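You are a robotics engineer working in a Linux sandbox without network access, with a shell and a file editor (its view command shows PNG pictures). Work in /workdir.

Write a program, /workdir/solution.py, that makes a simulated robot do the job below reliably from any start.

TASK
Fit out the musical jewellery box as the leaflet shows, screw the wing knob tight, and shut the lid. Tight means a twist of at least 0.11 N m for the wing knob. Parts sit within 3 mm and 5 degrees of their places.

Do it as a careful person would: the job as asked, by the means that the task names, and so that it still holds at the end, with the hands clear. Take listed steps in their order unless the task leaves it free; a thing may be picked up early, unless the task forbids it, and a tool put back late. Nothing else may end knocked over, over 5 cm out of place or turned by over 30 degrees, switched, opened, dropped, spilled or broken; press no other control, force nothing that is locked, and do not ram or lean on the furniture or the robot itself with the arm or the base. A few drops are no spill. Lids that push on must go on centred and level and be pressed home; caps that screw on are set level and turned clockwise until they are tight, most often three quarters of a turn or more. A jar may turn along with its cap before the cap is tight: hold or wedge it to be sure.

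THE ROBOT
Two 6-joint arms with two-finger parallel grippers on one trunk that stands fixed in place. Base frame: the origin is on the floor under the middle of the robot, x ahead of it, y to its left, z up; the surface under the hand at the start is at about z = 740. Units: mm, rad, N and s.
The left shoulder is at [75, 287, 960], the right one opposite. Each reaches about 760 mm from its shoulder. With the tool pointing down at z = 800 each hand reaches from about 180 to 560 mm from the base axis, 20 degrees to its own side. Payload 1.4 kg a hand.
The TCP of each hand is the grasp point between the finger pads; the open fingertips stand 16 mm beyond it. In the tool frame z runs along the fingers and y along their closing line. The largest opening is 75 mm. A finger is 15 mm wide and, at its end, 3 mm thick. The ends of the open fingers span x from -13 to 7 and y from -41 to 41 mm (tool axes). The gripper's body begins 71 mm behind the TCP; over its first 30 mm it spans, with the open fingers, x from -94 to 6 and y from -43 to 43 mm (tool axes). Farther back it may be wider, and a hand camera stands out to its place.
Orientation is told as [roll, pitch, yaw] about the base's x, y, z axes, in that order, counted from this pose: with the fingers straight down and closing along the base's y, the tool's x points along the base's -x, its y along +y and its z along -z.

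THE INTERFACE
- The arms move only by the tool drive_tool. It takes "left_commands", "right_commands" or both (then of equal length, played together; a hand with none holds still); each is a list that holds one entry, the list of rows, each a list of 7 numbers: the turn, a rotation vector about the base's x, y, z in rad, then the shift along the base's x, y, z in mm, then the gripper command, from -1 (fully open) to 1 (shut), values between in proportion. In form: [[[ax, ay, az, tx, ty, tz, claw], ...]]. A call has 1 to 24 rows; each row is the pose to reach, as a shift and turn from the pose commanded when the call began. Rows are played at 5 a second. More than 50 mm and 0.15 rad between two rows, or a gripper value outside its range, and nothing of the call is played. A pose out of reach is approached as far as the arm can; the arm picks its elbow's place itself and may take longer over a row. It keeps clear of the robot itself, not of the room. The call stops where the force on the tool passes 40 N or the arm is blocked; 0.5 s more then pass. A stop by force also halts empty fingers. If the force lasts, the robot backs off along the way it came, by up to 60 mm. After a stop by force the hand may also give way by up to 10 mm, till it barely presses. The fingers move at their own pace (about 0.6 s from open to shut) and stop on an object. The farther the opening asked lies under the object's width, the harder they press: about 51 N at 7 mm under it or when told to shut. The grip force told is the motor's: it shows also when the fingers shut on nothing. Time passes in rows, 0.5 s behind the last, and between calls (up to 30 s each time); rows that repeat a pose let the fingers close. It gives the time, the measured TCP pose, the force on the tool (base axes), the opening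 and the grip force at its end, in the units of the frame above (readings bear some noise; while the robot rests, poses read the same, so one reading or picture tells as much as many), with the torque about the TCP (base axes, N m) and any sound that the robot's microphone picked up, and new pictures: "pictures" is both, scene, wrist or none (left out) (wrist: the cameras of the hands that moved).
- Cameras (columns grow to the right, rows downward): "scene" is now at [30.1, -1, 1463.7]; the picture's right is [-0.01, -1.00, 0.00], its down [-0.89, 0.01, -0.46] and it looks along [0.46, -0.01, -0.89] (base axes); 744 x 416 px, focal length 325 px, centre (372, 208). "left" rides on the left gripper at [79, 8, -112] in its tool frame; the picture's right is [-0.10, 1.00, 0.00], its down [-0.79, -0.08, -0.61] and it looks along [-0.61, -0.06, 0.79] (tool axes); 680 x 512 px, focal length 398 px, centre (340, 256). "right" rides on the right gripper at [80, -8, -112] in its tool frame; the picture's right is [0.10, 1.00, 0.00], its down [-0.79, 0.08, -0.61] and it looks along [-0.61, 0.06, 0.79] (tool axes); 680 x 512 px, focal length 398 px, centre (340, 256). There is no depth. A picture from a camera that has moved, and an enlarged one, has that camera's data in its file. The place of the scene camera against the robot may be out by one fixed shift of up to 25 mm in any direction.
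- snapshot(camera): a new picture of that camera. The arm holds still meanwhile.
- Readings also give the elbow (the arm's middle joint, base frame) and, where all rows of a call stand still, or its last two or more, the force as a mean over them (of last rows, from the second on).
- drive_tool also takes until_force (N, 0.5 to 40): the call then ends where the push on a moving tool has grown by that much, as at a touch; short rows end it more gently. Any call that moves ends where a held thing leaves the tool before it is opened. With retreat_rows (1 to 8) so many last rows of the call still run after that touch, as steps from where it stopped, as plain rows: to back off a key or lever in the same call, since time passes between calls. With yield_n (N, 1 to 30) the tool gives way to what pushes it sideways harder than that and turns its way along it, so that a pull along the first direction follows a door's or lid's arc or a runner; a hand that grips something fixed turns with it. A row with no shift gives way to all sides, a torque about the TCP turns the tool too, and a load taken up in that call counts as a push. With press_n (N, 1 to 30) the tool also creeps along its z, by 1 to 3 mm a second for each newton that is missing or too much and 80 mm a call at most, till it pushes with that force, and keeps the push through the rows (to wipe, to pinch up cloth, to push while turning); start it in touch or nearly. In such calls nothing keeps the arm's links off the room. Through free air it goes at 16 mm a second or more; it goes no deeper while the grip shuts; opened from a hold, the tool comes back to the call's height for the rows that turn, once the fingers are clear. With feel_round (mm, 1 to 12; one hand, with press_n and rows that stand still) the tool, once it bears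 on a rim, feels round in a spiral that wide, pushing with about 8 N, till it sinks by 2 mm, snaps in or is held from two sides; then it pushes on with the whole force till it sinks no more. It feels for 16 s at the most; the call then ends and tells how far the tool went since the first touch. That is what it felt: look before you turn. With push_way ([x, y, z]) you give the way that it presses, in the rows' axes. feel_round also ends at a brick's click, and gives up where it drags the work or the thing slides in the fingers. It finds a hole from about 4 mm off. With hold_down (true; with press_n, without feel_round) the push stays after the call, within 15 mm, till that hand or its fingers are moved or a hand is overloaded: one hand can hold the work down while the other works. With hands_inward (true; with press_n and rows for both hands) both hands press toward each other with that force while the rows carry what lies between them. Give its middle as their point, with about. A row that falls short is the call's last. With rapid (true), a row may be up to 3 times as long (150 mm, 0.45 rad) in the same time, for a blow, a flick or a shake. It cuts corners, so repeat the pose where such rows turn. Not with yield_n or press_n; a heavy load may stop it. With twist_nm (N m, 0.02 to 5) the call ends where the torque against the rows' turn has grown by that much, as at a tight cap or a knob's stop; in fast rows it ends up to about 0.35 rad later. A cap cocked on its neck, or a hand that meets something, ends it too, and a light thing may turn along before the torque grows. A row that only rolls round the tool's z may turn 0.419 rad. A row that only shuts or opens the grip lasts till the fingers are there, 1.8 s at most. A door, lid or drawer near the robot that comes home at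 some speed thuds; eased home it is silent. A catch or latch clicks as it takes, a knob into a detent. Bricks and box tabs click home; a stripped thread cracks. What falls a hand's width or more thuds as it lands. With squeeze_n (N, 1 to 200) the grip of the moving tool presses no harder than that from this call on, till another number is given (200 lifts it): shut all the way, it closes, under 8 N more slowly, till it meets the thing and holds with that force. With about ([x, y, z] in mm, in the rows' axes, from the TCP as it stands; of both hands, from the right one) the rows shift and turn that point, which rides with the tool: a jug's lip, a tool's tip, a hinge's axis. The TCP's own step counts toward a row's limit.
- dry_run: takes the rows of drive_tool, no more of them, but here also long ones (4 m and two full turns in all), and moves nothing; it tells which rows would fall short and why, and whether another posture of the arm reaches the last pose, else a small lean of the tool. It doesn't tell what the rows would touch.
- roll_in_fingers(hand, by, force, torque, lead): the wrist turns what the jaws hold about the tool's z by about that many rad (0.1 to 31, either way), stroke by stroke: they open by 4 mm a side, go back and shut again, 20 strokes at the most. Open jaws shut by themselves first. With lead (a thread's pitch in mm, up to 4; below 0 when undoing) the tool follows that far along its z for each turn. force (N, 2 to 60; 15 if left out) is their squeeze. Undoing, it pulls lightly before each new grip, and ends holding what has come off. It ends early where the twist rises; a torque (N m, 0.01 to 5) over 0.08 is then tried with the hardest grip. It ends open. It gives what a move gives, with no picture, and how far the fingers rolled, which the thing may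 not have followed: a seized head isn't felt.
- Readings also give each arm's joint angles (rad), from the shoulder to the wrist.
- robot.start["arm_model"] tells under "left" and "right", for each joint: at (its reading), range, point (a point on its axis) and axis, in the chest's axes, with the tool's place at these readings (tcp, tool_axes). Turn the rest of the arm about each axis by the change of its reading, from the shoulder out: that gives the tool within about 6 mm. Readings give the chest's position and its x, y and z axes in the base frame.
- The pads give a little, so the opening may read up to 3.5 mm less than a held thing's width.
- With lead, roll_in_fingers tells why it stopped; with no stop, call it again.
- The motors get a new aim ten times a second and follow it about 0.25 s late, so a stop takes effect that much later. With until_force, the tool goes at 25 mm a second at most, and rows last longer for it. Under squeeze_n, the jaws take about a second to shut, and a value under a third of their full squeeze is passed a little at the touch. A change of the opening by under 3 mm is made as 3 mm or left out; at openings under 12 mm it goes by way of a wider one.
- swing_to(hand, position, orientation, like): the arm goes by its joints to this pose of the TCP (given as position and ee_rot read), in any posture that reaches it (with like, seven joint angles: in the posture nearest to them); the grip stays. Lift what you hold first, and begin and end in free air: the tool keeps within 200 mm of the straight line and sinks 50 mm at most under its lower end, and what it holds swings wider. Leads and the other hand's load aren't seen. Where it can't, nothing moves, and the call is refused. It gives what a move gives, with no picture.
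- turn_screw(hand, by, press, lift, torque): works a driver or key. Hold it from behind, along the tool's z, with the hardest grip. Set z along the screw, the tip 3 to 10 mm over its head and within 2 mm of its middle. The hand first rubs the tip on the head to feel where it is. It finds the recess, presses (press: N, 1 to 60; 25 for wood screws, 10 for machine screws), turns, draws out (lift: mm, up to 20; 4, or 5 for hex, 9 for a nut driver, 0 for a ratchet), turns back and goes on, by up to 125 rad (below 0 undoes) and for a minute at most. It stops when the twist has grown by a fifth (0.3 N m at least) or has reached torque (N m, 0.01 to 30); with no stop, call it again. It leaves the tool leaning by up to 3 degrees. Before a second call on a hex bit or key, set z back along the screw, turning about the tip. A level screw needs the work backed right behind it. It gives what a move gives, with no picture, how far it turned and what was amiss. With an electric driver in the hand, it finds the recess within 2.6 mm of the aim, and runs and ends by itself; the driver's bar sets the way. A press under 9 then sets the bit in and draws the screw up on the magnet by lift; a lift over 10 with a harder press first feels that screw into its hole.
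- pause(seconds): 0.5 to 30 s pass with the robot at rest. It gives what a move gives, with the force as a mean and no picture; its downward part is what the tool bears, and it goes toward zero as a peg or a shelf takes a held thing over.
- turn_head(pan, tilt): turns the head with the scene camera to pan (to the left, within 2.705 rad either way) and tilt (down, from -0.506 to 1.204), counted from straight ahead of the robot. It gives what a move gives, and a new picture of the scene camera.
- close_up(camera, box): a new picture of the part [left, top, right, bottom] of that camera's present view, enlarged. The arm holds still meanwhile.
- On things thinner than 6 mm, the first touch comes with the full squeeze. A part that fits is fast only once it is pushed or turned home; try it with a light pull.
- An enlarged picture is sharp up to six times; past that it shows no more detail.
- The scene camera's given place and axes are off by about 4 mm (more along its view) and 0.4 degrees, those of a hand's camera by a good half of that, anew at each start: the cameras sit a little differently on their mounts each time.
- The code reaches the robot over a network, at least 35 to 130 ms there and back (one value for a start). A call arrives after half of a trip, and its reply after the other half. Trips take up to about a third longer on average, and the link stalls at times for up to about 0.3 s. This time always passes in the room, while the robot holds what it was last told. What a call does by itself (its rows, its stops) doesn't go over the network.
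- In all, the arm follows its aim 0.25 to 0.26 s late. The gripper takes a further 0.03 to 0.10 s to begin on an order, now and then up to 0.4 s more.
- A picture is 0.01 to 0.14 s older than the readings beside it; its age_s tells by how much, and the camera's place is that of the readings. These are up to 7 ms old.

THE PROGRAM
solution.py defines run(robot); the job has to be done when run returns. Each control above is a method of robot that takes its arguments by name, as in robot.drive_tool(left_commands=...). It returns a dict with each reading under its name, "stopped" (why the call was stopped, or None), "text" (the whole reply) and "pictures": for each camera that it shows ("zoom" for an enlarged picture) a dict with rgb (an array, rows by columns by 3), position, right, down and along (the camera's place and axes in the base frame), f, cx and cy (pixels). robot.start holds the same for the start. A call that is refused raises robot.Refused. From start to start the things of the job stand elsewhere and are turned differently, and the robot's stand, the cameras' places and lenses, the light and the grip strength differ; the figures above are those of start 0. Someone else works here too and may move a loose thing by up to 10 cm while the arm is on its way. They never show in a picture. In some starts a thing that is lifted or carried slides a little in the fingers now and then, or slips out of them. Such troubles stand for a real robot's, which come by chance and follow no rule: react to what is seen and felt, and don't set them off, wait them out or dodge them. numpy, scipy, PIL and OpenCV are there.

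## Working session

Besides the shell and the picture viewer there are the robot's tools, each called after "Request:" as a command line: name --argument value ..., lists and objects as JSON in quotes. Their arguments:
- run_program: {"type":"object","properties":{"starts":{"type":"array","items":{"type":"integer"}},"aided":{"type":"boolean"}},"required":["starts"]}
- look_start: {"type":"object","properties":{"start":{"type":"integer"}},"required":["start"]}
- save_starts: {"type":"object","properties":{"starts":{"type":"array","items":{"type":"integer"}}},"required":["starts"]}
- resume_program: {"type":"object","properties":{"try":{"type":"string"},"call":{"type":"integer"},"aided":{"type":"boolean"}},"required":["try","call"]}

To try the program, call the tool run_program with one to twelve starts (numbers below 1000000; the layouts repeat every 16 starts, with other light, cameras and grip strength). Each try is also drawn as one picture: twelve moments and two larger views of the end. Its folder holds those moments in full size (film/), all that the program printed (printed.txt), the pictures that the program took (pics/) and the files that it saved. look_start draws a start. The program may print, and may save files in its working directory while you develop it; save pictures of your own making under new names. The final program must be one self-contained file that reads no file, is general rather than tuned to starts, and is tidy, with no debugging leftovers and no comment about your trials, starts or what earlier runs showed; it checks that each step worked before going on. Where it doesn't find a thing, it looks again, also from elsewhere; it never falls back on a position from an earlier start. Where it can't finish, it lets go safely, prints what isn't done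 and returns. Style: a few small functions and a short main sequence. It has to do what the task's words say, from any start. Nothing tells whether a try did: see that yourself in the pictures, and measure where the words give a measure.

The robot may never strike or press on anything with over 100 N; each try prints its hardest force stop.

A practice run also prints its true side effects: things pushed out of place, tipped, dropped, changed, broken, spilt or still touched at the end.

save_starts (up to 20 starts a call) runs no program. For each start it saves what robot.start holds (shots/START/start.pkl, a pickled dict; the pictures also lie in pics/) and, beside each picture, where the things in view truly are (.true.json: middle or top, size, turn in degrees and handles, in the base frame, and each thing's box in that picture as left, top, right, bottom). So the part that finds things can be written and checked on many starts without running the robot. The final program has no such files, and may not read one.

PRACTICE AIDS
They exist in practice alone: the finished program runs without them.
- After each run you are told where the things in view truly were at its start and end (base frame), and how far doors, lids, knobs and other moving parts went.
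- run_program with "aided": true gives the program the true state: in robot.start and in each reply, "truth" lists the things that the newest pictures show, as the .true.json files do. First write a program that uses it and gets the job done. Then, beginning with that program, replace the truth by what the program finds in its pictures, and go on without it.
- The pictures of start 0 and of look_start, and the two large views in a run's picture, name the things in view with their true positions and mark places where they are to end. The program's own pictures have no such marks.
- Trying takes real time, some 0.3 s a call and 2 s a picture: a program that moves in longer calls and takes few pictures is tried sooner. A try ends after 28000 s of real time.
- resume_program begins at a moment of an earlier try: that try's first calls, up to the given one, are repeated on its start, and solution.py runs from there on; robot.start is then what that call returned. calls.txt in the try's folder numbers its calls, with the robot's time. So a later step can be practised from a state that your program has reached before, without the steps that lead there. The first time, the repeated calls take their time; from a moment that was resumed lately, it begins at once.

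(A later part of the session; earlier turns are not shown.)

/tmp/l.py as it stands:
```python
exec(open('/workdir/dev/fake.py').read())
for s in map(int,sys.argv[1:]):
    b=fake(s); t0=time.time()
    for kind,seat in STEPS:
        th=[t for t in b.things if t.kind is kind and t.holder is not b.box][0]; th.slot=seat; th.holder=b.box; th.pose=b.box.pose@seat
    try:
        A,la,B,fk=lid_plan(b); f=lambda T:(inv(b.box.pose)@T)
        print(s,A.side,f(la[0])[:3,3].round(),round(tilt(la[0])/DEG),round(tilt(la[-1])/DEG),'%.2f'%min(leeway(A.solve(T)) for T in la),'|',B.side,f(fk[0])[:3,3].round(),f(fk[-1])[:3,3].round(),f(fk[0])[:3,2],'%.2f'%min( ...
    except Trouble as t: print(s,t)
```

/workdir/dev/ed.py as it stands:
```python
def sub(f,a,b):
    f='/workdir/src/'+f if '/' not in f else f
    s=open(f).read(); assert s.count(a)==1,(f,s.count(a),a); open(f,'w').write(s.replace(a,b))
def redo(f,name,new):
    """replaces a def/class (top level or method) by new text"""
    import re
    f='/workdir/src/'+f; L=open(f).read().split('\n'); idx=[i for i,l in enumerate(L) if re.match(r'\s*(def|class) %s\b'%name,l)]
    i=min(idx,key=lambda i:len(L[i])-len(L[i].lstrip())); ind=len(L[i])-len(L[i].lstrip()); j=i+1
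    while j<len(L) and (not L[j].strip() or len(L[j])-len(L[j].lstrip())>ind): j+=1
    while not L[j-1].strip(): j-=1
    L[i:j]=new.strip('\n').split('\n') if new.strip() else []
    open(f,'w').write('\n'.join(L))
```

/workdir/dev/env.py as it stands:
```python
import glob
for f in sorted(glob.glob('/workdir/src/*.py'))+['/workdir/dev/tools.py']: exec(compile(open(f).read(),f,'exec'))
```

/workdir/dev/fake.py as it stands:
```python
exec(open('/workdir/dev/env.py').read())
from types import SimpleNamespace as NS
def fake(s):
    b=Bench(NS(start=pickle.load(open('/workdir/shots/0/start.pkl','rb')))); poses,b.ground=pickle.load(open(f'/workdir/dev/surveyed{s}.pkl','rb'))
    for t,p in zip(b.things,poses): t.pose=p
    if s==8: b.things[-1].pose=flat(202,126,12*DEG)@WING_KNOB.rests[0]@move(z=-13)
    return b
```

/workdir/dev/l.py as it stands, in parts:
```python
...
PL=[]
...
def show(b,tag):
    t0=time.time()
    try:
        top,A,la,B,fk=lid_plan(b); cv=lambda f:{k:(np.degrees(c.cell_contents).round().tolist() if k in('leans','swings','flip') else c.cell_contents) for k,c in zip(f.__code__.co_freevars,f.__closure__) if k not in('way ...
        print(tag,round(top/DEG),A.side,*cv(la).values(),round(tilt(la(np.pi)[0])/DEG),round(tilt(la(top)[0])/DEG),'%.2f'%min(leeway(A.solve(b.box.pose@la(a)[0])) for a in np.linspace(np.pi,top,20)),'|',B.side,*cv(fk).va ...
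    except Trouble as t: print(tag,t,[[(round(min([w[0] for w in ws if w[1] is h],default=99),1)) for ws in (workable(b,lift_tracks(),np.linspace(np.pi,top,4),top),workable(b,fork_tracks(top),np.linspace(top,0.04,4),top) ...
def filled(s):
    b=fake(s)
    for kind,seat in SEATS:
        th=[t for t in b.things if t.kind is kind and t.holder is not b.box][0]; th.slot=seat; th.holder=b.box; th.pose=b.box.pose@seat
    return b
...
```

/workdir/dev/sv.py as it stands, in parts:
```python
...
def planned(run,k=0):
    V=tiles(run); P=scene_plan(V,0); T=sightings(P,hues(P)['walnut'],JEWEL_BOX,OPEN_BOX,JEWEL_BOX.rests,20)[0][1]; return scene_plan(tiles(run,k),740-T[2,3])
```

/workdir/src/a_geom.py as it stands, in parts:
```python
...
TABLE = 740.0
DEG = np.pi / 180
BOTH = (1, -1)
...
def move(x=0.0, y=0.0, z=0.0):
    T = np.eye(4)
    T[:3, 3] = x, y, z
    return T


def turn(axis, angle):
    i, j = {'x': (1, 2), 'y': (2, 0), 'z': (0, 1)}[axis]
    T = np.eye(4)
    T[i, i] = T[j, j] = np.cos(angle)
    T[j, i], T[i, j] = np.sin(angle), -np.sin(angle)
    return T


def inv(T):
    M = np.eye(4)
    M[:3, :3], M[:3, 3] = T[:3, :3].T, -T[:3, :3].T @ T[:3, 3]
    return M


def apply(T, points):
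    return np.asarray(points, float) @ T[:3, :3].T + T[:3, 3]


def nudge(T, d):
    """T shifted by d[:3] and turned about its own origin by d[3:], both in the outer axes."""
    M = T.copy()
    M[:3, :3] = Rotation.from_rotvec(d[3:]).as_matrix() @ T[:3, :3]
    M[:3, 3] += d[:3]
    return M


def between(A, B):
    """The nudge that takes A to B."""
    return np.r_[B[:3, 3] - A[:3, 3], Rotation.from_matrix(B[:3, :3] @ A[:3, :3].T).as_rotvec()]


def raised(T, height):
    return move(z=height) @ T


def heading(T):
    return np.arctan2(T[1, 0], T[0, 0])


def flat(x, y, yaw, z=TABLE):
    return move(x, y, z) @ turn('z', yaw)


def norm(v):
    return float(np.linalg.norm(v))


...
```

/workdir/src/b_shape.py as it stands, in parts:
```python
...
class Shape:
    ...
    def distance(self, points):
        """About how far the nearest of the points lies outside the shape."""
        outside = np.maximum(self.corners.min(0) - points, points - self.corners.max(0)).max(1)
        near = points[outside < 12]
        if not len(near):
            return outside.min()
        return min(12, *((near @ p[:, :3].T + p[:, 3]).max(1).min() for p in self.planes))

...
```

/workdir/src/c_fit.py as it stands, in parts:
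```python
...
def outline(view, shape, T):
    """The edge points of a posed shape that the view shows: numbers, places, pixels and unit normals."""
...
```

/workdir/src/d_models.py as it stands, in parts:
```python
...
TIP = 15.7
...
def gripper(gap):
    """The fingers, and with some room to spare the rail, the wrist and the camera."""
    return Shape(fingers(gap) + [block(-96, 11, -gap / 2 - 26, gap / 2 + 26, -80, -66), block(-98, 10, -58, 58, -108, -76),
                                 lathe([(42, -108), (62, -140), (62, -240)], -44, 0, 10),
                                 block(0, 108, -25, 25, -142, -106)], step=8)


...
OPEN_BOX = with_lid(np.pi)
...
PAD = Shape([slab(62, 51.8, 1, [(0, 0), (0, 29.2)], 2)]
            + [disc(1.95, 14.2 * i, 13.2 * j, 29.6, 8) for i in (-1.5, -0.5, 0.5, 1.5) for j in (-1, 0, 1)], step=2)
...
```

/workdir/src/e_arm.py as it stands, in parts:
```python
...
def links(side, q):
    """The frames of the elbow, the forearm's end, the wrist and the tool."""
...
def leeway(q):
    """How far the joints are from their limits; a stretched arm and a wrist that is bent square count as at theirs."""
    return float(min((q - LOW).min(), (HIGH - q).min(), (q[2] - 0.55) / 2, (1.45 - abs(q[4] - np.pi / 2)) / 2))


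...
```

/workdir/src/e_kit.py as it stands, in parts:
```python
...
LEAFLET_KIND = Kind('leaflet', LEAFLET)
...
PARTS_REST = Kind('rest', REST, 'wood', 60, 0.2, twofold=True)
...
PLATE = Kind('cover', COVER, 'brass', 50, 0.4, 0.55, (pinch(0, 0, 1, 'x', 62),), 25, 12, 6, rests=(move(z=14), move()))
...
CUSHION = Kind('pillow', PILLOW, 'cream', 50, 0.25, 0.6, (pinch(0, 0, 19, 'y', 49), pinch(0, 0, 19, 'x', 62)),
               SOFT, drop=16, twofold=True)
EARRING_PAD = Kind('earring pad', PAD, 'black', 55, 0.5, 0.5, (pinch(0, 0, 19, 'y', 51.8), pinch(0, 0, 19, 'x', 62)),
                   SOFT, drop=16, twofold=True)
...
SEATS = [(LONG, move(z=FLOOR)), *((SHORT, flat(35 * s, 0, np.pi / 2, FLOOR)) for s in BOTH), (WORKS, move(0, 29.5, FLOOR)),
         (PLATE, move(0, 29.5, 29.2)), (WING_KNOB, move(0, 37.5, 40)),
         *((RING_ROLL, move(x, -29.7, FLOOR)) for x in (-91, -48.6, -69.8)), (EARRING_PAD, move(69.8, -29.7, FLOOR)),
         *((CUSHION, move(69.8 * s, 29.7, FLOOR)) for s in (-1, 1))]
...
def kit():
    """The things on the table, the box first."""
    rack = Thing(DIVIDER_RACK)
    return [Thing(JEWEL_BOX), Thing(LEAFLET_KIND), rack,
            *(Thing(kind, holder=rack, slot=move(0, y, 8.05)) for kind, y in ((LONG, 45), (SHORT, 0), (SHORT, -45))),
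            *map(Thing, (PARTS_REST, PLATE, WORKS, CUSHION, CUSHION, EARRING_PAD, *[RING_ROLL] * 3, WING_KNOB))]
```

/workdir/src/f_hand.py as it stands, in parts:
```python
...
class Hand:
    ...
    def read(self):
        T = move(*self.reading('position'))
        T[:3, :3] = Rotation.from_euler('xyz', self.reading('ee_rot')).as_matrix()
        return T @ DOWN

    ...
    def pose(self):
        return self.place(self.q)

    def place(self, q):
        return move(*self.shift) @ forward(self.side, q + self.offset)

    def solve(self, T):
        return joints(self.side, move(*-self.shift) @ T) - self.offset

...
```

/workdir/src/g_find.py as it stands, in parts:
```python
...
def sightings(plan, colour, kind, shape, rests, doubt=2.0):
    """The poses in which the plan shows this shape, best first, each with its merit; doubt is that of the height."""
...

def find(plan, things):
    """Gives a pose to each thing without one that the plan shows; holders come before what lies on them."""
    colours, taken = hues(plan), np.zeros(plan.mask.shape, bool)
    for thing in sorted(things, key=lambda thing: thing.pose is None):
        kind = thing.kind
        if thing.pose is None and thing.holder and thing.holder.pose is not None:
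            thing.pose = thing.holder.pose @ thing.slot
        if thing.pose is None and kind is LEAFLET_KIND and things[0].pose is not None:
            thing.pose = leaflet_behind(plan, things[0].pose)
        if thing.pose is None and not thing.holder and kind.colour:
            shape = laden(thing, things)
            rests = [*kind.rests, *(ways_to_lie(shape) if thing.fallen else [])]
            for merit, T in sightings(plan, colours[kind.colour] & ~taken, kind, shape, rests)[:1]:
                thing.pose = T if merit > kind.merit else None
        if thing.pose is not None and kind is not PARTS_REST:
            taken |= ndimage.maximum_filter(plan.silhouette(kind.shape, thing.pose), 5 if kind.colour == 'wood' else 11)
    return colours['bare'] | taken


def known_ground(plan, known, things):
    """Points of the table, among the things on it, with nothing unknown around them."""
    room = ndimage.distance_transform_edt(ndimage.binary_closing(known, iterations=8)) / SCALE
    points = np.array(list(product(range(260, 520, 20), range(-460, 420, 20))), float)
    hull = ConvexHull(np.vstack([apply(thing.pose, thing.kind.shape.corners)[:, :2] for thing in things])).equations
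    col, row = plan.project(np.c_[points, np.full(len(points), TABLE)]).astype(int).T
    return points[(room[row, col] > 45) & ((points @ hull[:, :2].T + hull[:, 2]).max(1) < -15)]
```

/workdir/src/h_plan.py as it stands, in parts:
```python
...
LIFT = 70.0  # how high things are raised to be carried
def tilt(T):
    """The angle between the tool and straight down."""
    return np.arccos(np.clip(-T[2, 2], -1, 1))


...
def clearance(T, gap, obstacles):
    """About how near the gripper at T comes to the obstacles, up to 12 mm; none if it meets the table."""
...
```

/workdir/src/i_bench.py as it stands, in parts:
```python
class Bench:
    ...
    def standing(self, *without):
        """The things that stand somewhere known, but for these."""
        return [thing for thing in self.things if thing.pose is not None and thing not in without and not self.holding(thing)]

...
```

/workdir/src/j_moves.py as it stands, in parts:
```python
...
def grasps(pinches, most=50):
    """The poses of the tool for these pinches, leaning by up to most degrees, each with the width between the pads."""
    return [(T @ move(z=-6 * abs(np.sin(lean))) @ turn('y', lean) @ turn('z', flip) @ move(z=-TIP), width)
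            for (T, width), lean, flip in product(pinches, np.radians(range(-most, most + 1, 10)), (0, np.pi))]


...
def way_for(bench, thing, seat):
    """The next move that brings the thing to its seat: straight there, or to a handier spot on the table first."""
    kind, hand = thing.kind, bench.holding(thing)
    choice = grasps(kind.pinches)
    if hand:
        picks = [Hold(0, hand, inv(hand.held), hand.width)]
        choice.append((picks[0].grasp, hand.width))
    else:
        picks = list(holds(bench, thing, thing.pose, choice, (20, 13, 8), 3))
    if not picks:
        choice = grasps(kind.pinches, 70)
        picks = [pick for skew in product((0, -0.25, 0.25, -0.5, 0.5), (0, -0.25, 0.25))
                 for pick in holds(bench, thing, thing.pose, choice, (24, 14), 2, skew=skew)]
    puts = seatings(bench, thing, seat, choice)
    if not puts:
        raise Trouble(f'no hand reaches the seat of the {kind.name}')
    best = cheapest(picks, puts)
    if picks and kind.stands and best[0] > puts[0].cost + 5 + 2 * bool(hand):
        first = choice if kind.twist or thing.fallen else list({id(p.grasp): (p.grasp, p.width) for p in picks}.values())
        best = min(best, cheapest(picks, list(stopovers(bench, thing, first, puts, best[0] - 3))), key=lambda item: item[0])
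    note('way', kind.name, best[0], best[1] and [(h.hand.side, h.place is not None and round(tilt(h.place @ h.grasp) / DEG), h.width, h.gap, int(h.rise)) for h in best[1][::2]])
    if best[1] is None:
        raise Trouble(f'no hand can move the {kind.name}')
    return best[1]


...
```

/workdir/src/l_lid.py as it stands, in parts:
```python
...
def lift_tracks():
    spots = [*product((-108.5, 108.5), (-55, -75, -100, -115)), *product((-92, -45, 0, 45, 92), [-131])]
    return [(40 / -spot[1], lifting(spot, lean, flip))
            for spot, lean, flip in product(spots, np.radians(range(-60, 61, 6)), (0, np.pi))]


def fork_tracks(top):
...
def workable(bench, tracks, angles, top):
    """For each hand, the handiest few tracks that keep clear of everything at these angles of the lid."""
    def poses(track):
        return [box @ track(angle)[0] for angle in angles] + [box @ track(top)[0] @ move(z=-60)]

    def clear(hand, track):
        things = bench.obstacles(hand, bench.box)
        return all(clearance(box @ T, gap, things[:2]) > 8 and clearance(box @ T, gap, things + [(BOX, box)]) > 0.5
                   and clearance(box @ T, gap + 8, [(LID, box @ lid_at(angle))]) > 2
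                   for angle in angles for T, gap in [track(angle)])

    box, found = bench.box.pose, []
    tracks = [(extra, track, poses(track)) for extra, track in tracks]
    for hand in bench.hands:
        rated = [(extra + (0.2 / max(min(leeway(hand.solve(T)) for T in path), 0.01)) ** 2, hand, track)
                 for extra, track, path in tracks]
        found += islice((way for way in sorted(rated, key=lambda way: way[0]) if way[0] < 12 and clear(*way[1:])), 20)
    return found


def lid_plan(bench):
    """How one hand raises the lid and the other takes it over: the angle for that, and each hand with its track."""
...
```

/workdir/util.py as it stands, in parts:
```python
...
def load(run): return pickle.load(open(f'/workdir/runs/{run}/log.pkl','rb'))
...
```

```bash
cat /tmp/bash_jobs.1000/f5a6c2bd4ba7/stdout
```

```text
0 div L20|div R20|div L10|mov R0~ R20|cov L30^3|kno L0>R20|rol R30^10|rol R10^10|rol R30~ L0^10|pad R20^10|pil R20^10|pil R0^10 39s
1 div R0|div R0|div R0|mov R10|cov L0~ R20^3|kno L10>R0|rol R10^10|rol R0^10|rol R0^10|pad R0^10|pil R10^9|pil R10^9 36s
2 div L20|div L20|div L10|mov R0~ R10|cov L20^3|kno L30>R20|rol L0^10|rol R10^10|rol R10^10|pad R0^10|pil R20^10|pil R10^10 27s
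3 div R30|div R10|div R10|mov R0~ R0|cov R30^3|kno L10>R0|rol R0^10|rol R30~ R0^10|rol R30~ R0^10|pad R0^10|pil R10^9|pil R10^9 57s
4 div L30|div L20|div L20|mov R0~ L30|cov L30^3|kno L10>R0~ L30|rol L10^10|rol L30^10|rol R0~ L10^10|pad FAIL(Tro)|pil R20~ L20^10|pil R30~ R40^10 32s
5 div R0|div R0|div R0|mov R0|cov R30^3|kno L10>R0|rol R0^10|rol R30^10|rol R0^10|pad R0^10|pil R10^9|pil R10*^9 38s
6 div L30|div R10|div L40|mov R10|cov L0~ R10^3|kno L10>R20|rol R0~ L40^10|rol R0~ L30^10|rol R40^10|pad R10^10|pil R30^9|pil R0^10 35s
7 div L10|div L10|div L0|mov R20|cov L10^3|kno L20>R20|rol R20^10|rol R10^10|rol R20^10|pad R0^10|pil R30^9|pil R0^10 25s
8 div L0|div L0|div L0|mov R0|cov L0^3|kno L0>R0|rol R30^10|rol L10^10|rol R20^10|pad R0^10|pil R10^9|pil R10^9 57s
9 div L30|div R10|div R20|mov R0|cov L0~ R0^3|kno L10>R0|rol R0^10|rol R20^10|rol R30^10|pad R10^10|pil R10^9|pil R10^9 35s
10 div L0|div L0|div L0|mov R0~ R0|cov L10^3|kno L0>R0|rol R0^10|rol R0^10|rol R30~ L0^10|pad R0^10|pil R10^9|pil R10^9 46s
11 div L40|div L30|div L20|mov R30|cov L40^3|kno L10>R30|rol L0^10|rol R40^10|rol R40^10|pad R10^10|pil R40^10|pil R20^10 24s
12 div R30|div R20|div R20|mov R10|cov L0~ R10^3|kno L0>R0|rol R0^10|rol R0^10|rol R10^10|pad R0^10|pil R20^9|pil R10^9 34s
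13 div R10|div R0|div R0|mov R0~ R0|cov L20^3|kno L10>R0|rol R0^10|rol R0^10|rol R0^10|pad R20^10|pil R0*^10|pil R10^9 43s
14 div L30|div R20|div L20|mov R0~ R10|cov FAIL(Tro)|kno L10>R0|rol R0^10|rol R30^10|rol R0^10|pad R40~ R0^10|pil R10^9|pil R10^9 39s
15 div R40|div R20|div R30|mov R10~ R20|cov L0~ R20^3|kno L0>R20|rol R20^10|rol R30^10|rol R30~ R20^10|pad R10^10|pil R30^10|pil R50~ R0^10 41s

< 1 div R0|div R0|div R0|mov R10|cov L0~ R20^3|kno L10>R0|rol R10^10|rol R0^10|rol R0^10|pad R0^10|pil R10^9|pil R10^9
> 1 div R0|div R0|div R0|mov R10|cov L0~ R20^3|kno L10>R0|rol R20^10|rol R10^10|rol R20^10|pad R0^10|pil R10^9|pil R20^9
< 5 div R0|div R0|div R0|mov R0|cov R30^3|kno L10>R0|rol R0^10|rol R30^10|rol R0^10|pad R0^10|pil R10^9|pil R10*^9
> 5 div R0|div R10|div R0|mov R0|cov R30*^3|kno L10>R0|rol R0^10|rol R40~ R0^10|rol R0^10|pad R0^10|pil R10^9|pil R30~ R10^9
< 8 div L0|div L0|div L0|mov R0|cov L0^3|kno L0>R0|rol R30^10|rol L10^10|rol R20^10|pad R0^10|pil R10^9|pil R10^9
< 9 div L30|div R10|div R20|mov R0|cov L0~ R0^3|kno L10>R0|rol R0^10|rol R20^10|rol R30^10|pad R10^10|pil R10^9|pil R10^9
< 10 div L0|div L0|div L0|mov R0~ R0|cov L10^3|kno L0>R0|rol R0^10|rol R0^10|rol R30~ L0^10|pad R0^10|pil R10^9|pil R10^9
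> 8 div L0|div L0|div L0|mov R10~ R0|cov L0^3|kno L40>R0|rol R40~ L10^10|rol L20~ L0^10|rol R30^10|pad R10^10|pil R10^9|pil R10^9
> 9 div L30|div R10|div R20|mov R0|cov L0~ R0^3|kno L10>R0|rol R10^10|rol R30^10|rol R30^10|pad R10^10|pil R10^9|pil R10^9
> 10 div L0|div L10|div L0|mov R0~ R0|cov L10^3|kno L0>R0|rol R0^10|rol R0^10|rol R30~ L0^10|pad R0^10|pil R10^9|pil R10^9
< 13 div R10|div R0|div R0|mov R0~ R0|cov L20^3|kno L10>R0|rol R0^10|rol R0^10|rol R0^10|pad R20^10|pil R0*^10|pil R10^9
< 14 div L30|div R20|div L20|mov R0~ R10|cov FAIL(Tro)|kno L10>R0|rol R0^10|rol R30^10|rol R0^10|pad R40~ R0^10|pil R10^9|pil R10^9
< 15 div R40|div R20|div R30|mov R10~ R20|cov L0~ R20^3|kno L0>R20|rol R20^10|rol R30^10|rol R30~ R20^10|pad R10^10|pil R30^10|pil R50~ R0^10
> 13 div R0|div R0|div R0|mov R0~ R0|cov L20^3|kno L10>R0|rol R0^10|rol R0^10|rol R0^10|pad R20^10|pil R30~ R10^9|pil R10^9
> 14 div L30|div R20|div L20|mov R0~ R10|cov FAIL(Tro)|kno L0>R0|rol R0^10|rol R30^10|rol R0^10|pad R40~ R0^10|pil R10^9|pil R10^9
> 15 div R40|div R20|div R30|mov R10~ R20|cov L0~ R20^3|kno L0>R20|rol R20^10|rol R30^10|rol R30~ R20^10|pad R10^10|pil R20^9|pil R50~ R0^10
```

```bash
cd /workdir && cat dev/sv.py | head -40; python3 - <<'E'
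import json,glob
for s in (4,14):
    for f in glob.glob(f'/workdir/shots/{s}/pics/*scene*.true.json'):
        d=json.load(open(f)); d=d['things'] if isinstance(d,dict) else d
        print(s,[(t['name'],t.get('centre'),t.get('yaw')) for t in d if 'pad' in t['name'] or 'cover' in t['name'] or 'rest' in t['name'] or 'leaflet' in t['name']])
E
ls runs | grep -e start4$ -e start14$ -e start100
```

```text
exec(open('/workdir/dev/env.py').read())
import json
def tiles(run,k=0):
    fs=sorted(glob.glob(f'/workdir/runs/{run}/pics/*zoom*.png')); G=[]; last=-9
    for f in fs:
        n=int(os.path.basename(f)[:3])
        if n!=last+1: G.append([])
        last=n; j=json.load(open(f[:-4]+'.json')); j['rgb']=np.array(Image.open(f).convert('RGB')); G[-1].append(View(j))
    return G[k]
def planned(run,k=0):
    V=tiles(run); P=scene_plan(V,0); T=sightings(P,hues(P)['walnut'],JEWEL_BOX,OPEN_BOX,JEWEL_BOX.rests,20)[0][1]; return scene_plan(tiles(run,k),740-T[2,3])
4 [('movement cover', [533.0, 409.0, 756.0], -4.0), ('earring pad', [779.0, -351.0, 755.0], -32.0), ('parts rest', [558.0, 407.0, 747.0], -4.0)]
14 [('movement cover', [441.0, 261.0, 756.0], 8.0), ('earring pad', [680.0, -381.0, 755.0], 6.0), ('parts rest', [466.0, 265.0, 747.0], 8.0)]
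004_start4
005_start14
012_start100
026_start4
027_start4
028_start4
029_start14
```

```bash
cd /workdir && grep -n -i -B1 -A6 'earring' runs/028_start4/notes.txt | cut -c1-200 | head -30; cat > /tmp/t.py <<'E'
exec(open('/workdir/dev/sv.py').read())
for run in ('028_start4','029_start14'):
    P=planned(run); th=kit(); find(P,th)
    print(run,[(t.kind.name,t.pose[:3,3].round(),round(heading(t.pose)/DEG)) for t in th if t.kind in (EARRING_PAD,PLATE,PARTS_REST,LEAFLET_KIND) and t.pose is not None])
    img=P.rgb.copy()
    for t in th:
        if t.pose is not None:
            for p in outline(P,t.kind.shape,t.pose)[2]: cv2.circle(img,tuple(p.astype(int).tolist()),1,(0,255,0),-1)
    cv2.imwrite('/tmp/%s.png'%run[4:],img[...,::-1])
E
python3 /tmp/t.py
```

```text
028_start4 [('leaflet', array([754.,  70., 740.]), -83), ('rest', array([551., 407., 739.]), 176), ('cover', array([534., 416., 741.]), -4), ('earring pad', array([ 777., -354.,  738.]), 148)]
029_start14 [('leaflet', array([ 697., -102.,  740.]), -89), ('rest', array([458., 250., 739.]), 8), ('cover', array([441., 251., 740.]), 8), ('earring pad', array([ 675., -400.,  738.]), 6)]
```

View /tmp/start4.png

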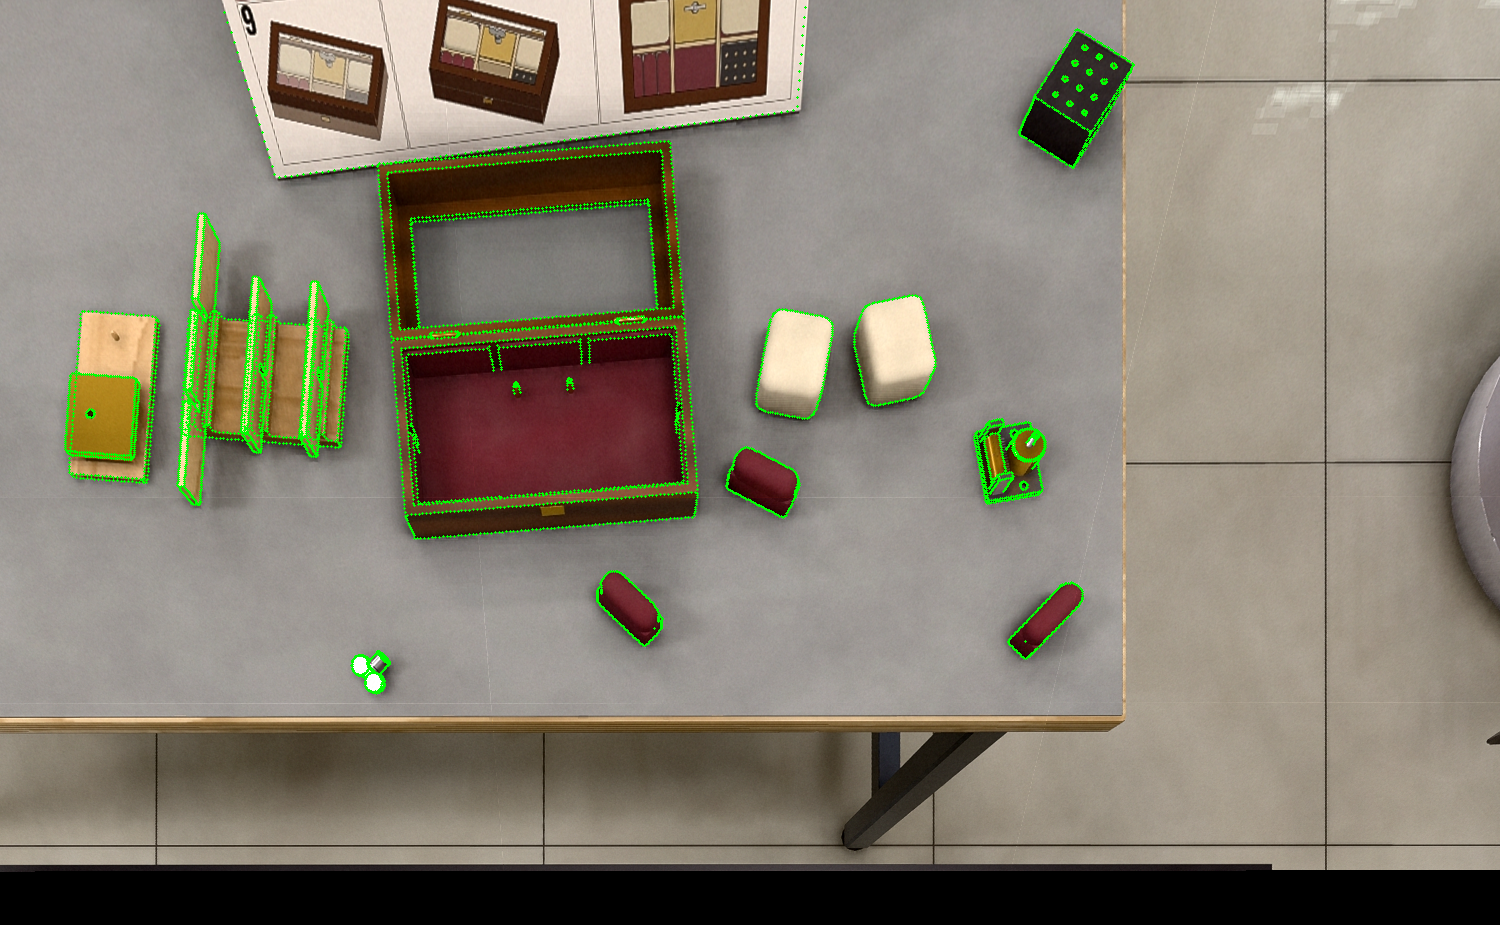

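```bash
cd /workdir && python3 - <<'E'
exec(open('/workdir/dev/ed.py').read())
sub('g_find.py','''            for merit, T in sightings(plan, colours[kind.colour] & ~taken, kind, shape, rests)[:1]:
                thing.pose = T if merit > kind.merit else None
''','''            thing.pose = next((T for merit, T in sightings(plan, colours[kind.colour] & ~taken, kind, shape, rests)
                               if merit > kind.merit and (kind is not PLATE or borne(T, things))), None)
''')
sub('g_find.py','''def find(plan, things):''','''def borne(T, things):
    """Whether the cover at T is as high as it has to be there: on the pegs of the rest, or else on the table."""
    return all((abs(apply(inv(rest.pose), T[:3, 3])[:2]) < (65, 30)).all() == (T[2, 3] > TABLE + 9)
               for rest in things if rest.kind is PARTS_REST and rest.pose is not None)


def find(plan, things):''')
E
cat > /tmp/t.py <<'E'
exec(open('/workdir/dev/sv.py').read())
for run,s in (('028_start4',4),('029_start14',14)):
    P=planned(run); th=kit(); known=find(P,th)
    print(run,[(t.kind.name,t.pose[:3,3].round(),round(heading(t.pose)/DEG)) for t in th if t.kind in (EARRING_PAD,PLATE,PARTS_REST,LEAFLET_KIND) and t.pose is not None])
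    pickle.dump(([t.pose for t in th],known_ground(P,known,[t for t in th if t.pose is not None])),open(f'/workdir/dev/surveyed{s}.pkl','wb'))
exec(open('/workdir/dev/fake.py').read())
for dx in (-10,0,8,16):
    b=fake(4); th=[t for t in b.things if t.kind is EARRING_PAD][0]; th.pose=flat(779+dx,-351,-32*DEG)
    try:
        pick,meet,put=way_for(b,th,SEATS[9][1]); T=th.pose@pick.askew
        print(dx,pick.cost,tilt(T)/DEG,between(pick.grasp,pick.askew).round(2),pick.gap,pick.width,pick.hand.solve(T).round(2),put.place[:3,3].round())
    except Trouble as t: print(dx,t)
E
python3 /tmp/t.py
```

```text
028_start4 [('leaflet', array([754.,  70., 740.]), -83), ('rest', array([551., 407., 739.]), 176), ('cover', array([526., 410., 752.]), -5), ('earring pad', array([ 777., -354.,  738.]), 148)]
029_start14 [('leaflet', array([ 697., -102.,  740.]), -89), ('rest', array([458., 250., 739.]), 8), ('cover', array([433., 246., 753.]), 8), ('earring pad', array([ 675., -400.,  738.]), 6)]
-10 no hand can move the earring pad
0 no hand can move the earring pad
8 no hand can move the earring pad
16 no hand can move the earring pad
```

```bash
cd /workdir && cat > /tmp/t.py <<'E'
exec(open('/workdir/dev/fake.py').read())
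b=fake(4); th=[t for t in b.things if t.kind is EARRING_PAD][0]; th.pose=flat(779,-351,-32*DEG); h=b.hands[1]
out=[]
for (grasp,width),skew in product(grasps(th.kind.pinches,80),product((0,-0.25,0.25,-0.5,0.5),(0,-0.25,0.25))):
    T = th.pose @ grasp @ move(z=TIP)
    T = raised(nudge(T, np.r_[0, 0, 0, skew[1] * np.cross(T[:3, 1], (0, 0, 1)) + (0, 0, skew[0])]),(width / 2 + 4) * abs(skew[1])) @ move(z=-TIP)
    q=h.solve(T); out.append((leeway(q),leeway(h.solve(raised(T,LIFT))),tilt(T)/DEG,width,skew,q.round(2),clearance(T,75,[]),clearance(T,75,[(PAD,th.pose)])))
for o in sorted(out,key=lambda o:-o[0])[:14]: print(*[round(x,2) if isinstance(x,float) else x for x in o])
E
python3 /tmp/t.py; git -C /workdir log --oneline 2>/dev/null | head -2; grep -n "def leeway" -A4 old/src_291716/e_arm.py; python3 - <<'E'
import pickle
s=pickle.load(open('/workdir/shots/0/start.pkl','rb'))
print([(j['range']) for j in (s['arm_model']['right']['joints'] if 'joints' in s['arm_model']['right'] else s['arm_model']['right'])])
E
```

```text
0.29 0.34 83.78 51.8 (0.5, 0.25) [-0.11  1.4   1.12 -0.84  1.49  0.23] 0 0
0.28 0.33 82.08 51.8 (0.25, 0.25) [-0.03  1.38  1.11 -0.78  1.81  0.28] 0 0
0.28 0.33 80.0 51.8 (0.5, 0) [-0.07  1.38  1.1  -0.74  1.55 -0.  ] 0 0
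0.27 0.31 76.8 51.8 (0.5, -0.25) [-0.04  1.34  1.09 -0.63  1.63 -0.23] 0 -1.29
0.25 0.28 74.07 51.8 (0.5, 0.25) [-0.12  1.34  1.05 -0.53  1.44  0.21] 0 0
0.25 0.3 80.0 51.8 (0.25, 0) [ 0.    1.4   1.05 -0.7   1.88  0.06] 0 0
0.25 0.27 72.4 51.8 (0.25, 0.25) [-0.05  1.33  1.04 -0.49  1.74  0.31] 0 0
0.22 0.25 70.0 51.8 (0.5, 0) [-0.07  1.34  0.99 -0.42  1.56 -0.01] 0 0
0.22 0.26 78.54 51.8 (0.25, -0.25) [ 0.03  1.4   0.99 -0.6   1.95 -0.17] 0 0
0.21 0.26 80.31 51.8 (0, 0.25) [ 0.04  1.42  0.97 -0.63  2.12  0.36] 0 0
0.19 0.22 70.0 51.8 (0.25, 0) [-0.01  1.37  0.93 -0.36  1.85  0.11] 0 0
0.19 0.2 67.12 51.8 (0.5, -0.25) [-0.03  1.34  0.93 -0.29  1.68 -0.21] 0 -1.0
0.18 0.2 70.65 51.8 (0, 0.25) [ 0.02  1.37  0.9  -0.32  2.03  0.44] 0 0
0.16 0.22 83.78 62 (-0.5, -0.25) [-0.22  1.5   0.87 -0.66  0.88 -0.33] 0 0
49:def leeway(q):
50-    """How far the joints are from their limits; an arm that is nearly stretched counts as at its limit."""
51-    return float(min((q - LOW).min(), (HIGH - q).min(), (q[2] - 0.55) / 2))
52-
53-Traceback (most recent call last):
  File "<stdin>", line 3, in <module>
TypeError: string indices must be integers, not 'str'
```

```bash
cd /workdir && sed -i 's/for o in sorted(out,key=lambda o:-o\[0\])\[:14\]/for o in sorted([o for o in out if o[6]>0],key=lambda o:-o[0])[:10]/' /tmp/t.py && python3 /tmp/t.py; grep -n -i 'pad' runs/02[678]_start4/notes.txt runs/02[678]_start4/printed.txt | head; grep -h "way earring" runs/*/notes.txt | head; python3 - <<'E'
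import pickle
s=pickle.load(open('/workdir/shots/0/start.pkl','rb'))
print(str(s['arm_model']['right'])[:1200])
E
```

```text
-0.02 -0.07 57.49 51.8 (0.5, -0.25) [-0.02  1.47  0.5   0.17  1.73 -0.19] 12 -0.52
-0.15 -0.25 53.19 51.8 (0.25, 0.25) [-0.08  1.49  0.27  0.31  1.59  0.33] 12 8.12
-0.2 -0.29 54.79 51.8 (0.5, 0.25) [-0.13  1.49  0.22  0.29  1.36  0.14] 12 4.19
-0.24 -0.34 54.79 62 (-0.5, -0.25) [-0.13  1.49  0.18  0.33  1.2  -0.57] 12 0.44
-0.34 -0.47 51.48 51.8 (0, 0.25) [-0.04  1.47  0.08  0.37  1.82  0.52] 12 9.8
-0.41 -0.45 35.98 62 (-0.5, 0.25) [-0.15  1.49  0.07  0.63  1.39  2.47] 12 -0.14
-0.42 -0.42 45.28 62 (-0.5, 0.25) [-0.18  1.49  0.54  0.37  1.26  2.48] 12 0.12
-0.45 -0.56 50.0 51.8 (0.5, 0) [-0.07  1.48 -0.03  0.37  1.56 -0.01] 12 0.31
-0.49 -0.49 42.08 51.8 (0, -0.25) [ 0.01  1.46  0.58  0.39  1.76 -2.55] 12 9.2
-0.5 -0.54 32.95 51.8 (0, -0.25) [-0.02  1.48  0.    0.67  1.64 -2.56] 12 10.07
644 1008s way earring pad 5.30 [('right', 0, 62, 75, 0), ('right', 0, 62, 69, 10)]
663 1035s way earring pad 4.81 [('right', False, 62, 0, 0), ('right', 0, 62, 69, 10)]
721 1192s way earring pad 5.05 [('right', 0, 51.8, 71.8, 0), ('right', 0, 51.8, 58.8, 10)]
736 1216s way earring pad 4.26 [('right', False, 51.8, 0, 0), ('right', 0, 51.8, 58.8, 9)]
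707 1199s way earring pad 5.41 [('right', 0, 62, 75, 0), ('right', 0, 62, 69, 10)]
724 1225s way earring pad 4.39 [('right', False, 62, 0, 0), ('right', 0, 62, 69, 9)]
{'at': [0.29915, 0.25848, 0.0, 1.61094, 1.26781, 1.5591, 0.29548], 'range': [[-2.58309, 3.01942], [-1.53589, 2.05949], [0.0, 0.0], [0.03491, 3.05433], [-1.53589, 1.53589], [0.03491, 3.10669], [-2.05949, 2.05949]], 'point': [[60.0, -300.0, -40.9], [79.1, -294.1, 0.0], [79.1, -294.1, 0.0], [143.6, -274.2, 255.2], [384.2, -200.0, 240.5], [422.3, -188.3, 166.7], [384.6, -199.5, 131.2]], 'axis': [[0.0, 0.0, 1.0], [-0.2946, 0.9556, 0.0], [0.0, 0.0, 0.0], [-0.2946, 0.9556, 0.0], [-0.2946, 0.9556, 0.0], [-0.9556, -0.2946, -0.0043], [0.0007, 0.0124, -0.9999]], 'slides': [False, False, False, False, False, False, False], 'tcp': [340.7, -198.0, 0.2], 'tool_axes': [[-1.0, -0.0035, -0.0008], [-0.0035, 0.9999, 0.0124], [0.0007, 0.0124, -0.9999]]}
```

```bash
cd /workdir && python3 - <<'E'
exec(open('/workdir/dev/ed.py').read())
redo('j_moves.py','grasps','''
def grasps(pinches, leans=range(-50, 51, 10), short=0):
    """The poses of the tool for these pinches, each with the width between the pads; a leaning tool may stop short."""
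    return [(T @ move(-short * np.sin(lean), 0, -6 * abs(np.sin(lean))) @ turn('y', lean) @ turn('z', flip) @ move(z=-TIP), width)
            for (T, width), lean, flip in product(pinches, np.radians(leans), (0, np.pi))]
''')
sub('j_moves.py',"choice = grasps(kind.pinches, 70)","choice = grasps(kind.pinches, range(-70, 71, 5), 24 * (kind in (CUSHION, EARRING_PAD)))")
E
cat > /tmp/t.py <<'E'
exec(open('/workdir/dev/fake.py').read())
for dx in (-10,0,8):
    b=fake(4); th=[t for t in b.things if t.kind is EARRING_PAD][0]; th.pose=flat(779+dx,-351,-32*DEG); t0=time.time()
    try:
        pick,meet,put=way_for(b,th,SEATS[9][1]); T=th.pose@pick.askew
        print(dx,pick.cost,tilt(T)/DEG,between(pick.grasp,pick.askew).round(2),pick.gap,pick.width,pick.hand.solve(T).round(2),put.place[:3,3].round(),time.time()-t0)
    except Trouble as t: print(dx,t)
E
python3 /tmp/t.py
```

```text
-10 4.53834988771162 55.000000000000014 [ 0.4  -3.18  0.   -0.   -0.    0.25] 75 51.8 [-0.01  1.31  0.82  0.07  1.82  0.18] [400. -80. 740.] 7.143307209014893
0 4.824787935622219 57.96040795662437 [ 0.68 -5.35  6.8   0.25  0.    0.25] 75 51.8 [-0.06  1.28  0.9  -0.05  1.64  0.34] [400. -80. 740.] 7.446001052856445
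8 5.362681763857135 57.96040795662437 [ 0.68 -5.35  6.8   0.25  0.    0.25] 75 51.8 [-0.06  1.33  0.79  0.    1.64  0.34] [400. -80. 740.] 7.1501593589782715
```

```bash
cd /workdir && cat > /tmp/t.py <<'E'
src=open('/workdir/dev/l.py').read().split('if 1:')[0]; exec(src)
for s in map(int,sys.argv[1:]):
    b=filled(s); box=b.box.pose
    way = min((s * box[:3, k] for k in (0, 1) for s in BOTH), key=lambda axis: axis[0])
    others = np.vstack([apply(t.pose, t.kind.shape.points) for t in b.standing(b.box) if t.kind.colour and t.holder is not b.box])
    out=[]
    for d in (0,40,80,120):
        M=move(*way*d)@box
        if d and M[0,3]<335: break
        b.place(b.box,M); PL[:]=[]
        try: lid_plan(b)
        except Trouble: pass
        out.append('%d: x%d r%.0f %s'%(d,M[0,3],OPEN_BOX.distance(apply(inv(M),others)),[(float(a),b) for a,b in sorted(PL)[:2]]))
    print(s,' | '.join(out),flush=True)
E
(python3 /tmp/t.py 0 1 2 4 6 7 8 > /tmp/l1 & python3 /tmp/t.py 10 11 12 13 14 15 3 > /tmp/l2; wait); cat /tmp/l1 /tmp/l2
```

```text
0 0: x444 r35 [(14.1, 140)] | 40: x404 r29 [(8.8, 126), (11.8, 140)] | 80: x364 r29 [(10.6, 126), (11.2, 112)]
1 0: x388 r24 [(8.3, 126), (8.7, 140)] | 40: x348 r23 [(9.5, 112), (9.9, 126)]
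2 0: x431 r22 [(13.0, 140), (13.8, 150)] | 40: x391 r22 [(11.0, 126), (11.8, 140)] | 80: x351 r22 [(8.5, 112), (15.2, 126)]
4 0: x513 r40 [] | 40: x474 r40 [] | 80: x434 r40 [(12.9, 140), (13.6, 126)] | 120: x394 r40 [(8.3, 126), (8.4, 112)]
6 0: x501 r72 [] | 40: x461 r72 [] | 80: x422 r72 [] | 120: x382 r72 []
7 0: x424 r56 [(14.0, 150), (14.8, 140)] | 40: x384 r56 [(10.2, 112), (15.2, 126)] | 80: x344 r56 [(9.2, 112), (14.2, 126)]
8 0: x277 r27 [(9.2, 126), (9.7, 140)]
10 0: x317 r32 [(8.5, 98), (11.2, 112)]
11 0: x507 r83 [] | 40: x467 r83 [] | 80: x427 r83 [(14.1, 126), (14.2, 140)] | 120: x387 r83 [(7.5, 112), (8.6, 126)]
12 0: x456 r28 [(10.3, 140)] | 40: x416 r28 [(8.6, 126), (9.1, 140)] | 80: x376 r28 [(8.5, 112), (8.6, 126)] | 120: x336 r28 [(11.6, 112), (12.0, 126)]
13 0: x305 r30 [(9.5, 112), (9.8, 126)]
14 0: x450 r51 [(9.5, 150)] | 40: x410 r51 [(9.1, 140), (9.5, 150)] | 80: x371 r51 [(8.0, 112), (9.4, 98)]
15 0: x501 r28 [] | 40: x461 r28 [(12.9, 140)] | 80: x421 r28 [(9.5, 126), (9.9, 140)] | 120: x381 r28 [(8.7, 112), (9.1, 126)]
3 0: x342 r43 [(7.8, 112), (7.8, 126)]
```

```bash
cd /workdir && cat > /tmp/t.py <<'E'
src=open('/workdir/dev/l.py').read().split('if 1:')[0]; exec(src)
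b=filled(6); box=b.box.pose
for dx,dy in eval(sys.argv[1]):
    b.place(b.box,move(dx,dy)@box); show(b,(dx,dy))
E
(python3 /tmp/t.py "[(0,0),(-60,0),(-120,0),(-160,0)]" > /tmp/l1 & python3 /tmp/t.py "[(0,45),(-60,45),(-120,45),(-60,-45),(0,-45)]" > /tmp/l2; wait); cat /tmp/l1 /tmp/l2 | sed 's/np.float64//g'
```

```text
(0, 0) no hands can shut the lid [[99, 99, (2.0), (2.3)], [99, 1.3, (2.6), (2.3)], [99, 0.8, (3.9), (2.3)], [99, 0.6, 99, (2.4)], [99, 0.5, (4.4), (2.8)]]
(-60, 0) no hands can shut the lid [[99, 4.7, (2.1), (2.6)], [99, 1.1, (3.0), (2.6)], [99, 0.8, 99, (2.2)], [99, 0.6, 99, (2.5)], [1.4, 0.5, 99, (3.0)]]
(-120, 0) no hands can shut the lid [[99, 2.3, (2.3), 99], [99, 1.1, 99, 99], [6.7, 0.7, 99, 99], [1.1, 0.6, 99, 99], [0.7, 0.5, 99, 99]]
(-160, 0) no hands can shut the lid [[99, 99, 99, 99], [99, 1.2, 99, 99], [1.5, 0.7, 99, 99], [0.8, 0.6, 99, 99], [0.6, 0.5, 99, 99]]
(0, 45) no hands can shut the lid [[99, 99, (2.0), (1.9)], [99, 2.5, (2.2), (2.3)], [99, 1.0, (2.7), (2.3)], [99, 0.7, (11.5), (2.3)], [1.4, 0.5, (3.6), (2.6)]]
(-60, 45) no hands can shut the lid [[99, 99, (2.0), 99], [2.9, 1.3, (2.4), 99], [2.3, 0.8, 99, 99], [0.9, 0.6, 99, 99], [0.7, 0.5, 99, 99]]
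(-120, 45) no hands can shut the lid [[99, 99, (2.2), 99], [1.6, 1.1, (4.6), 99], [0.8, 0.8, 99, 99], [0.6, 0.6, 99, 99], [0.6, 0.5, 99, 99]]
(-60, -45) no hands can shut the lid [[99, 1.5, (2.5), (2.4)], [99, 1.1, 99, (2.4)], [99, 0.8, 99, (2.0)], [99, 0.6, 99, (2.4)], [99, 0.5, 99, (2.8)]]
(0, -45) no hands can shut the lid [[99, 2.7, (2.3), (2.0)], [99, 1.2, (2.8), (2.0)], [99, 0.9, 99, (2.0)], [99, 0.6, 99, (2.3)], [99, 0.5, 99, (2.4)]]
```

```bash
cd /workdir && cat > /tmp/t.py <<'E'
src=open('/workdir/dev/l.py').read().split('if 1:')[0]; exec(src)
exec(open('/workdir/src/l_lid.py').read().replace('way[1:])), 20)','way[1:])), 400)'))
b=filled(6); box=b.box.pose
for dx,dy in eval(sys.argv[1]):
    b.place(b.box,move(dx,dy)@box); show(b,(dx,dy))
E
(timeout 500 python3 /tmp/t.py "[(0,0),(-40,0)]" > /tmp/l1 & timeout 500 python3 /tmp/t.py "[(0,45),(0,-45)]" > /tmp/l2; wait); cat /tmp/l1 /tmp/l2 | sed 's/np.float64//g'
```

```text
(0, 0) 150 right 0.0 (-92, -131) 36 46 0.34 | left 0.0 [-25.0, 28.0] (96, -118.5) [90.0, 45.0] 0.15 [(10.2, 150)] 9s
(-40, 0) no hands can shut the lid [[99, 9.0, (2.2), (2.4)], [99, 1.1, (2.9), (2.4)], [99, 0.8, (3.3), (2.4)], [99, 0.6, 99, (2.4)], [2.6, 0.5, 99, (2.8)]]
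(0, 45) 150 right 0.0 (-92, -131) 36 46 0.25 | left 0.0 [-25.0, 28.0] (96, -118.5) [90.0, 45.0] 0.19 [(9.8, 150)] 8s
(0, -45) no hands can shut the lid [[99, 2.7, (2.3), (2.0)], [99, 1.2, (2.8), (2.0)], [99, 0.9, 99, (2.0)], [99, 0.6, 99, (2.3)], [99, 0.5, 99, (2.4)]]
```

```bash
cd /workdir && cat > /tmp/t.py <<'E'
src=open('/workdir/dev/l.py').read().split('if 1:')[0]; exec(src)
exec(open('/workdir/src/l_lid.py').read().replace('way[1:])), 20)','way[1:])), 60)'))
b=filled(6); box=b.box.pose=move(*eval(sys.argv[1]))@b.box.pose; b.place(b.box,box)
cv=lambda f:[(np.degrees(c.cell_contents).round().tolist() if k in('leans','swings','flip') else c.cell_contents) for k,c in zip(f.__code__.co_freevars,f.__closure__) if k not in('way','top')]
for top in np.radians((105,112,126,140,150,160)):
    L=[w for w in workable(b,lift_tracks(),np.linspace(np.pi,top,4),top)]; F=[w for w in workable(b,fork_tracks(top),np.linspace(top,0.04,4),top)]
    out=[]
    for (a,A,la),(c,B,fk) in product(L,F):
        if A is B: continue
        T,M=box@la(top)[0],box@fk(top)[0]
        ch=[np.array([f[:3,3] for f in links(h.side,h.solve(p))[:3]]+[(p@move(-30,0,-70))[:3,3]]) for h,p in ((A,T),(B,M))]
        u,v=(np.linspace(c_[:-1],c_[1:],6).reshape(-1,3) for c_ in ch)
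        out.append((np.linalg.norm(u[:,None]-v,axis=2).min(),a+c,A,la,B,fk,T,M))
    out.sort(key=lambda o:-o[0]); print('top',round(top/DEG),len(L),len(F),len(out))
    n=0
    for d,cost,A,la,B,fk,T,M in out[:150]:
        cl=[round(clearance(T@move(z=-u),30,[(gripper(75),M@move(z=-v))])) for u,v in ((0,0),(60,0),(0,60))]
        if min(cl)>5 or n==0: n+=1; print('  ',round(d),round(cost,1),cl,A.side,cv(la),round(tilt(la(np.pi)[0])/DEG),cv(fk))
        if n>2: break
E
python3 /tmp/t.py 0,0 > /tmp/l1 & python3 /tmp/t.py 0,40 > /tmp/l2; wait; cat /tmp/l1 /tmp/l2
```

```text
top 105 3 42 60
   88 14.0 [-15, -17, -12] right [0.0, (0, -131)] 54 [0.0, [-25.0, 28.0], (45, -118.5), [45.0, 22.0]]
top 112 17 34 187
   86 3.9 [-16, -11, -11] right [180.0, (108.5, -75)] 54 [0.0, [-25.0, 28.0], (96, -118.5), [68.0, 45.0]]
top 126 33 24 132
   93 4.9 [-18, -6, -8] right [180.0, (108.5, -75)] 48 [0.0, [-25.0, 28.0], (96, -118.5), [68.0, 45.0]]
   52 5.4 [12, 12, 12] right [0.0, (-92, -131)] 36 [0.0, [-25.0, 28.0], (96, -118.5), [68.0, 45.0]]
   52 5.6 [12, 12, 12] right [0.0, (-92, -131)] 36 [0.0, [-25.0, 42.0], (96, -118.5), [68.0, 45.0]]
top 140 58 19 0
top 150 60 16 120
   187 4.9 [1, 12, 12] right [0.0, (-45, -131)] 30 [0.0, [-25.0, 28.0], (96, -118.5), [90.0, 45.0]]
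   179 5.1 [12, 12, 12] right [0.0, (-45, -131)] 24 [0.0, [-25.0, 28.0], (96, -118.5), [90.0, 45.0]]
   179 5.7 [12, 12, 12] right [0.0, (-45, -131)] 24 [0.0, [-25.0, 42.0], (96, -118.5), [90.0, 45.0]]
top 160 62 13 26
   177 16.3 [12, 12, 12] left [0.0, (108.5, -55)] 24 [0.0, [0.0, 42.0], (96, -118.5), [22.0, 45.0]]
   177 16.7 [12, 12, 12] left [0.0, (108.5, -55)] 24 [0.0, [0.0, 42.0], (96, -118.5), [22.0, 68.0]]
   175 15.0 [12, 12, 12] left [0.0, (108.5, -55)] 24 [0.0, [0.0, 42.0], (96, -118.5), [45.0, 45.0]]
top 105 0 42 0
top 112 9 32 180
   86 6.0 [-16, -11, -11] right [180.0, (108.5, -75)] 54 [0.0, [-25.0, 28.0], (96, -118.5), [68.0, 45.0]]
top 126 24 14 96
   92 3.6 [-18, -6, -8] right [180.0, (108.5, -75)] 48 [0.0, [-25.0, 28.0], (96, -118.5), [68.0, 45.0]]
top 140 42 10 0
top 150 64 9 148
   182 4.2 [-10, -1, 5] right [0.0, (-45, -131)] 36 [0.0, [-25.0, 28.0], (96, -118.5), [90.0, 45.0]]
   174 4.5 [12, 12, 12] right [0.0, (-92, -131)] 36 [0.0, [-25.0, 28.0], (96, -118.5), [90.0, 45.0]]
   174 5.5 [12, 12, 12] right [0.0, (-92, -131)] 36 [0.0, [-25.0, 42.0], (96, -118.5), [90.0, 45.0]]
top 160 66 9 162
   197 4.4 [1, 12, 12] right [0.0, (-45, -131)] 30 [0.0, [-25.0, 28.0], (96, -118.5), [90.0, 45.0]]
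   190 4.7 [12, 12, 12] right [0.0, (-45, -131)] 24 [0.0, [-25.0, 28.0], (96, -118.5), [90.0, 45.0]]
   190 5.9 [12, 12, 12] right [0.0, (-45, -131)] 24 [0.0, [-25.0, 42.0], (96, -118.5), [90.0, 45.0]]
```

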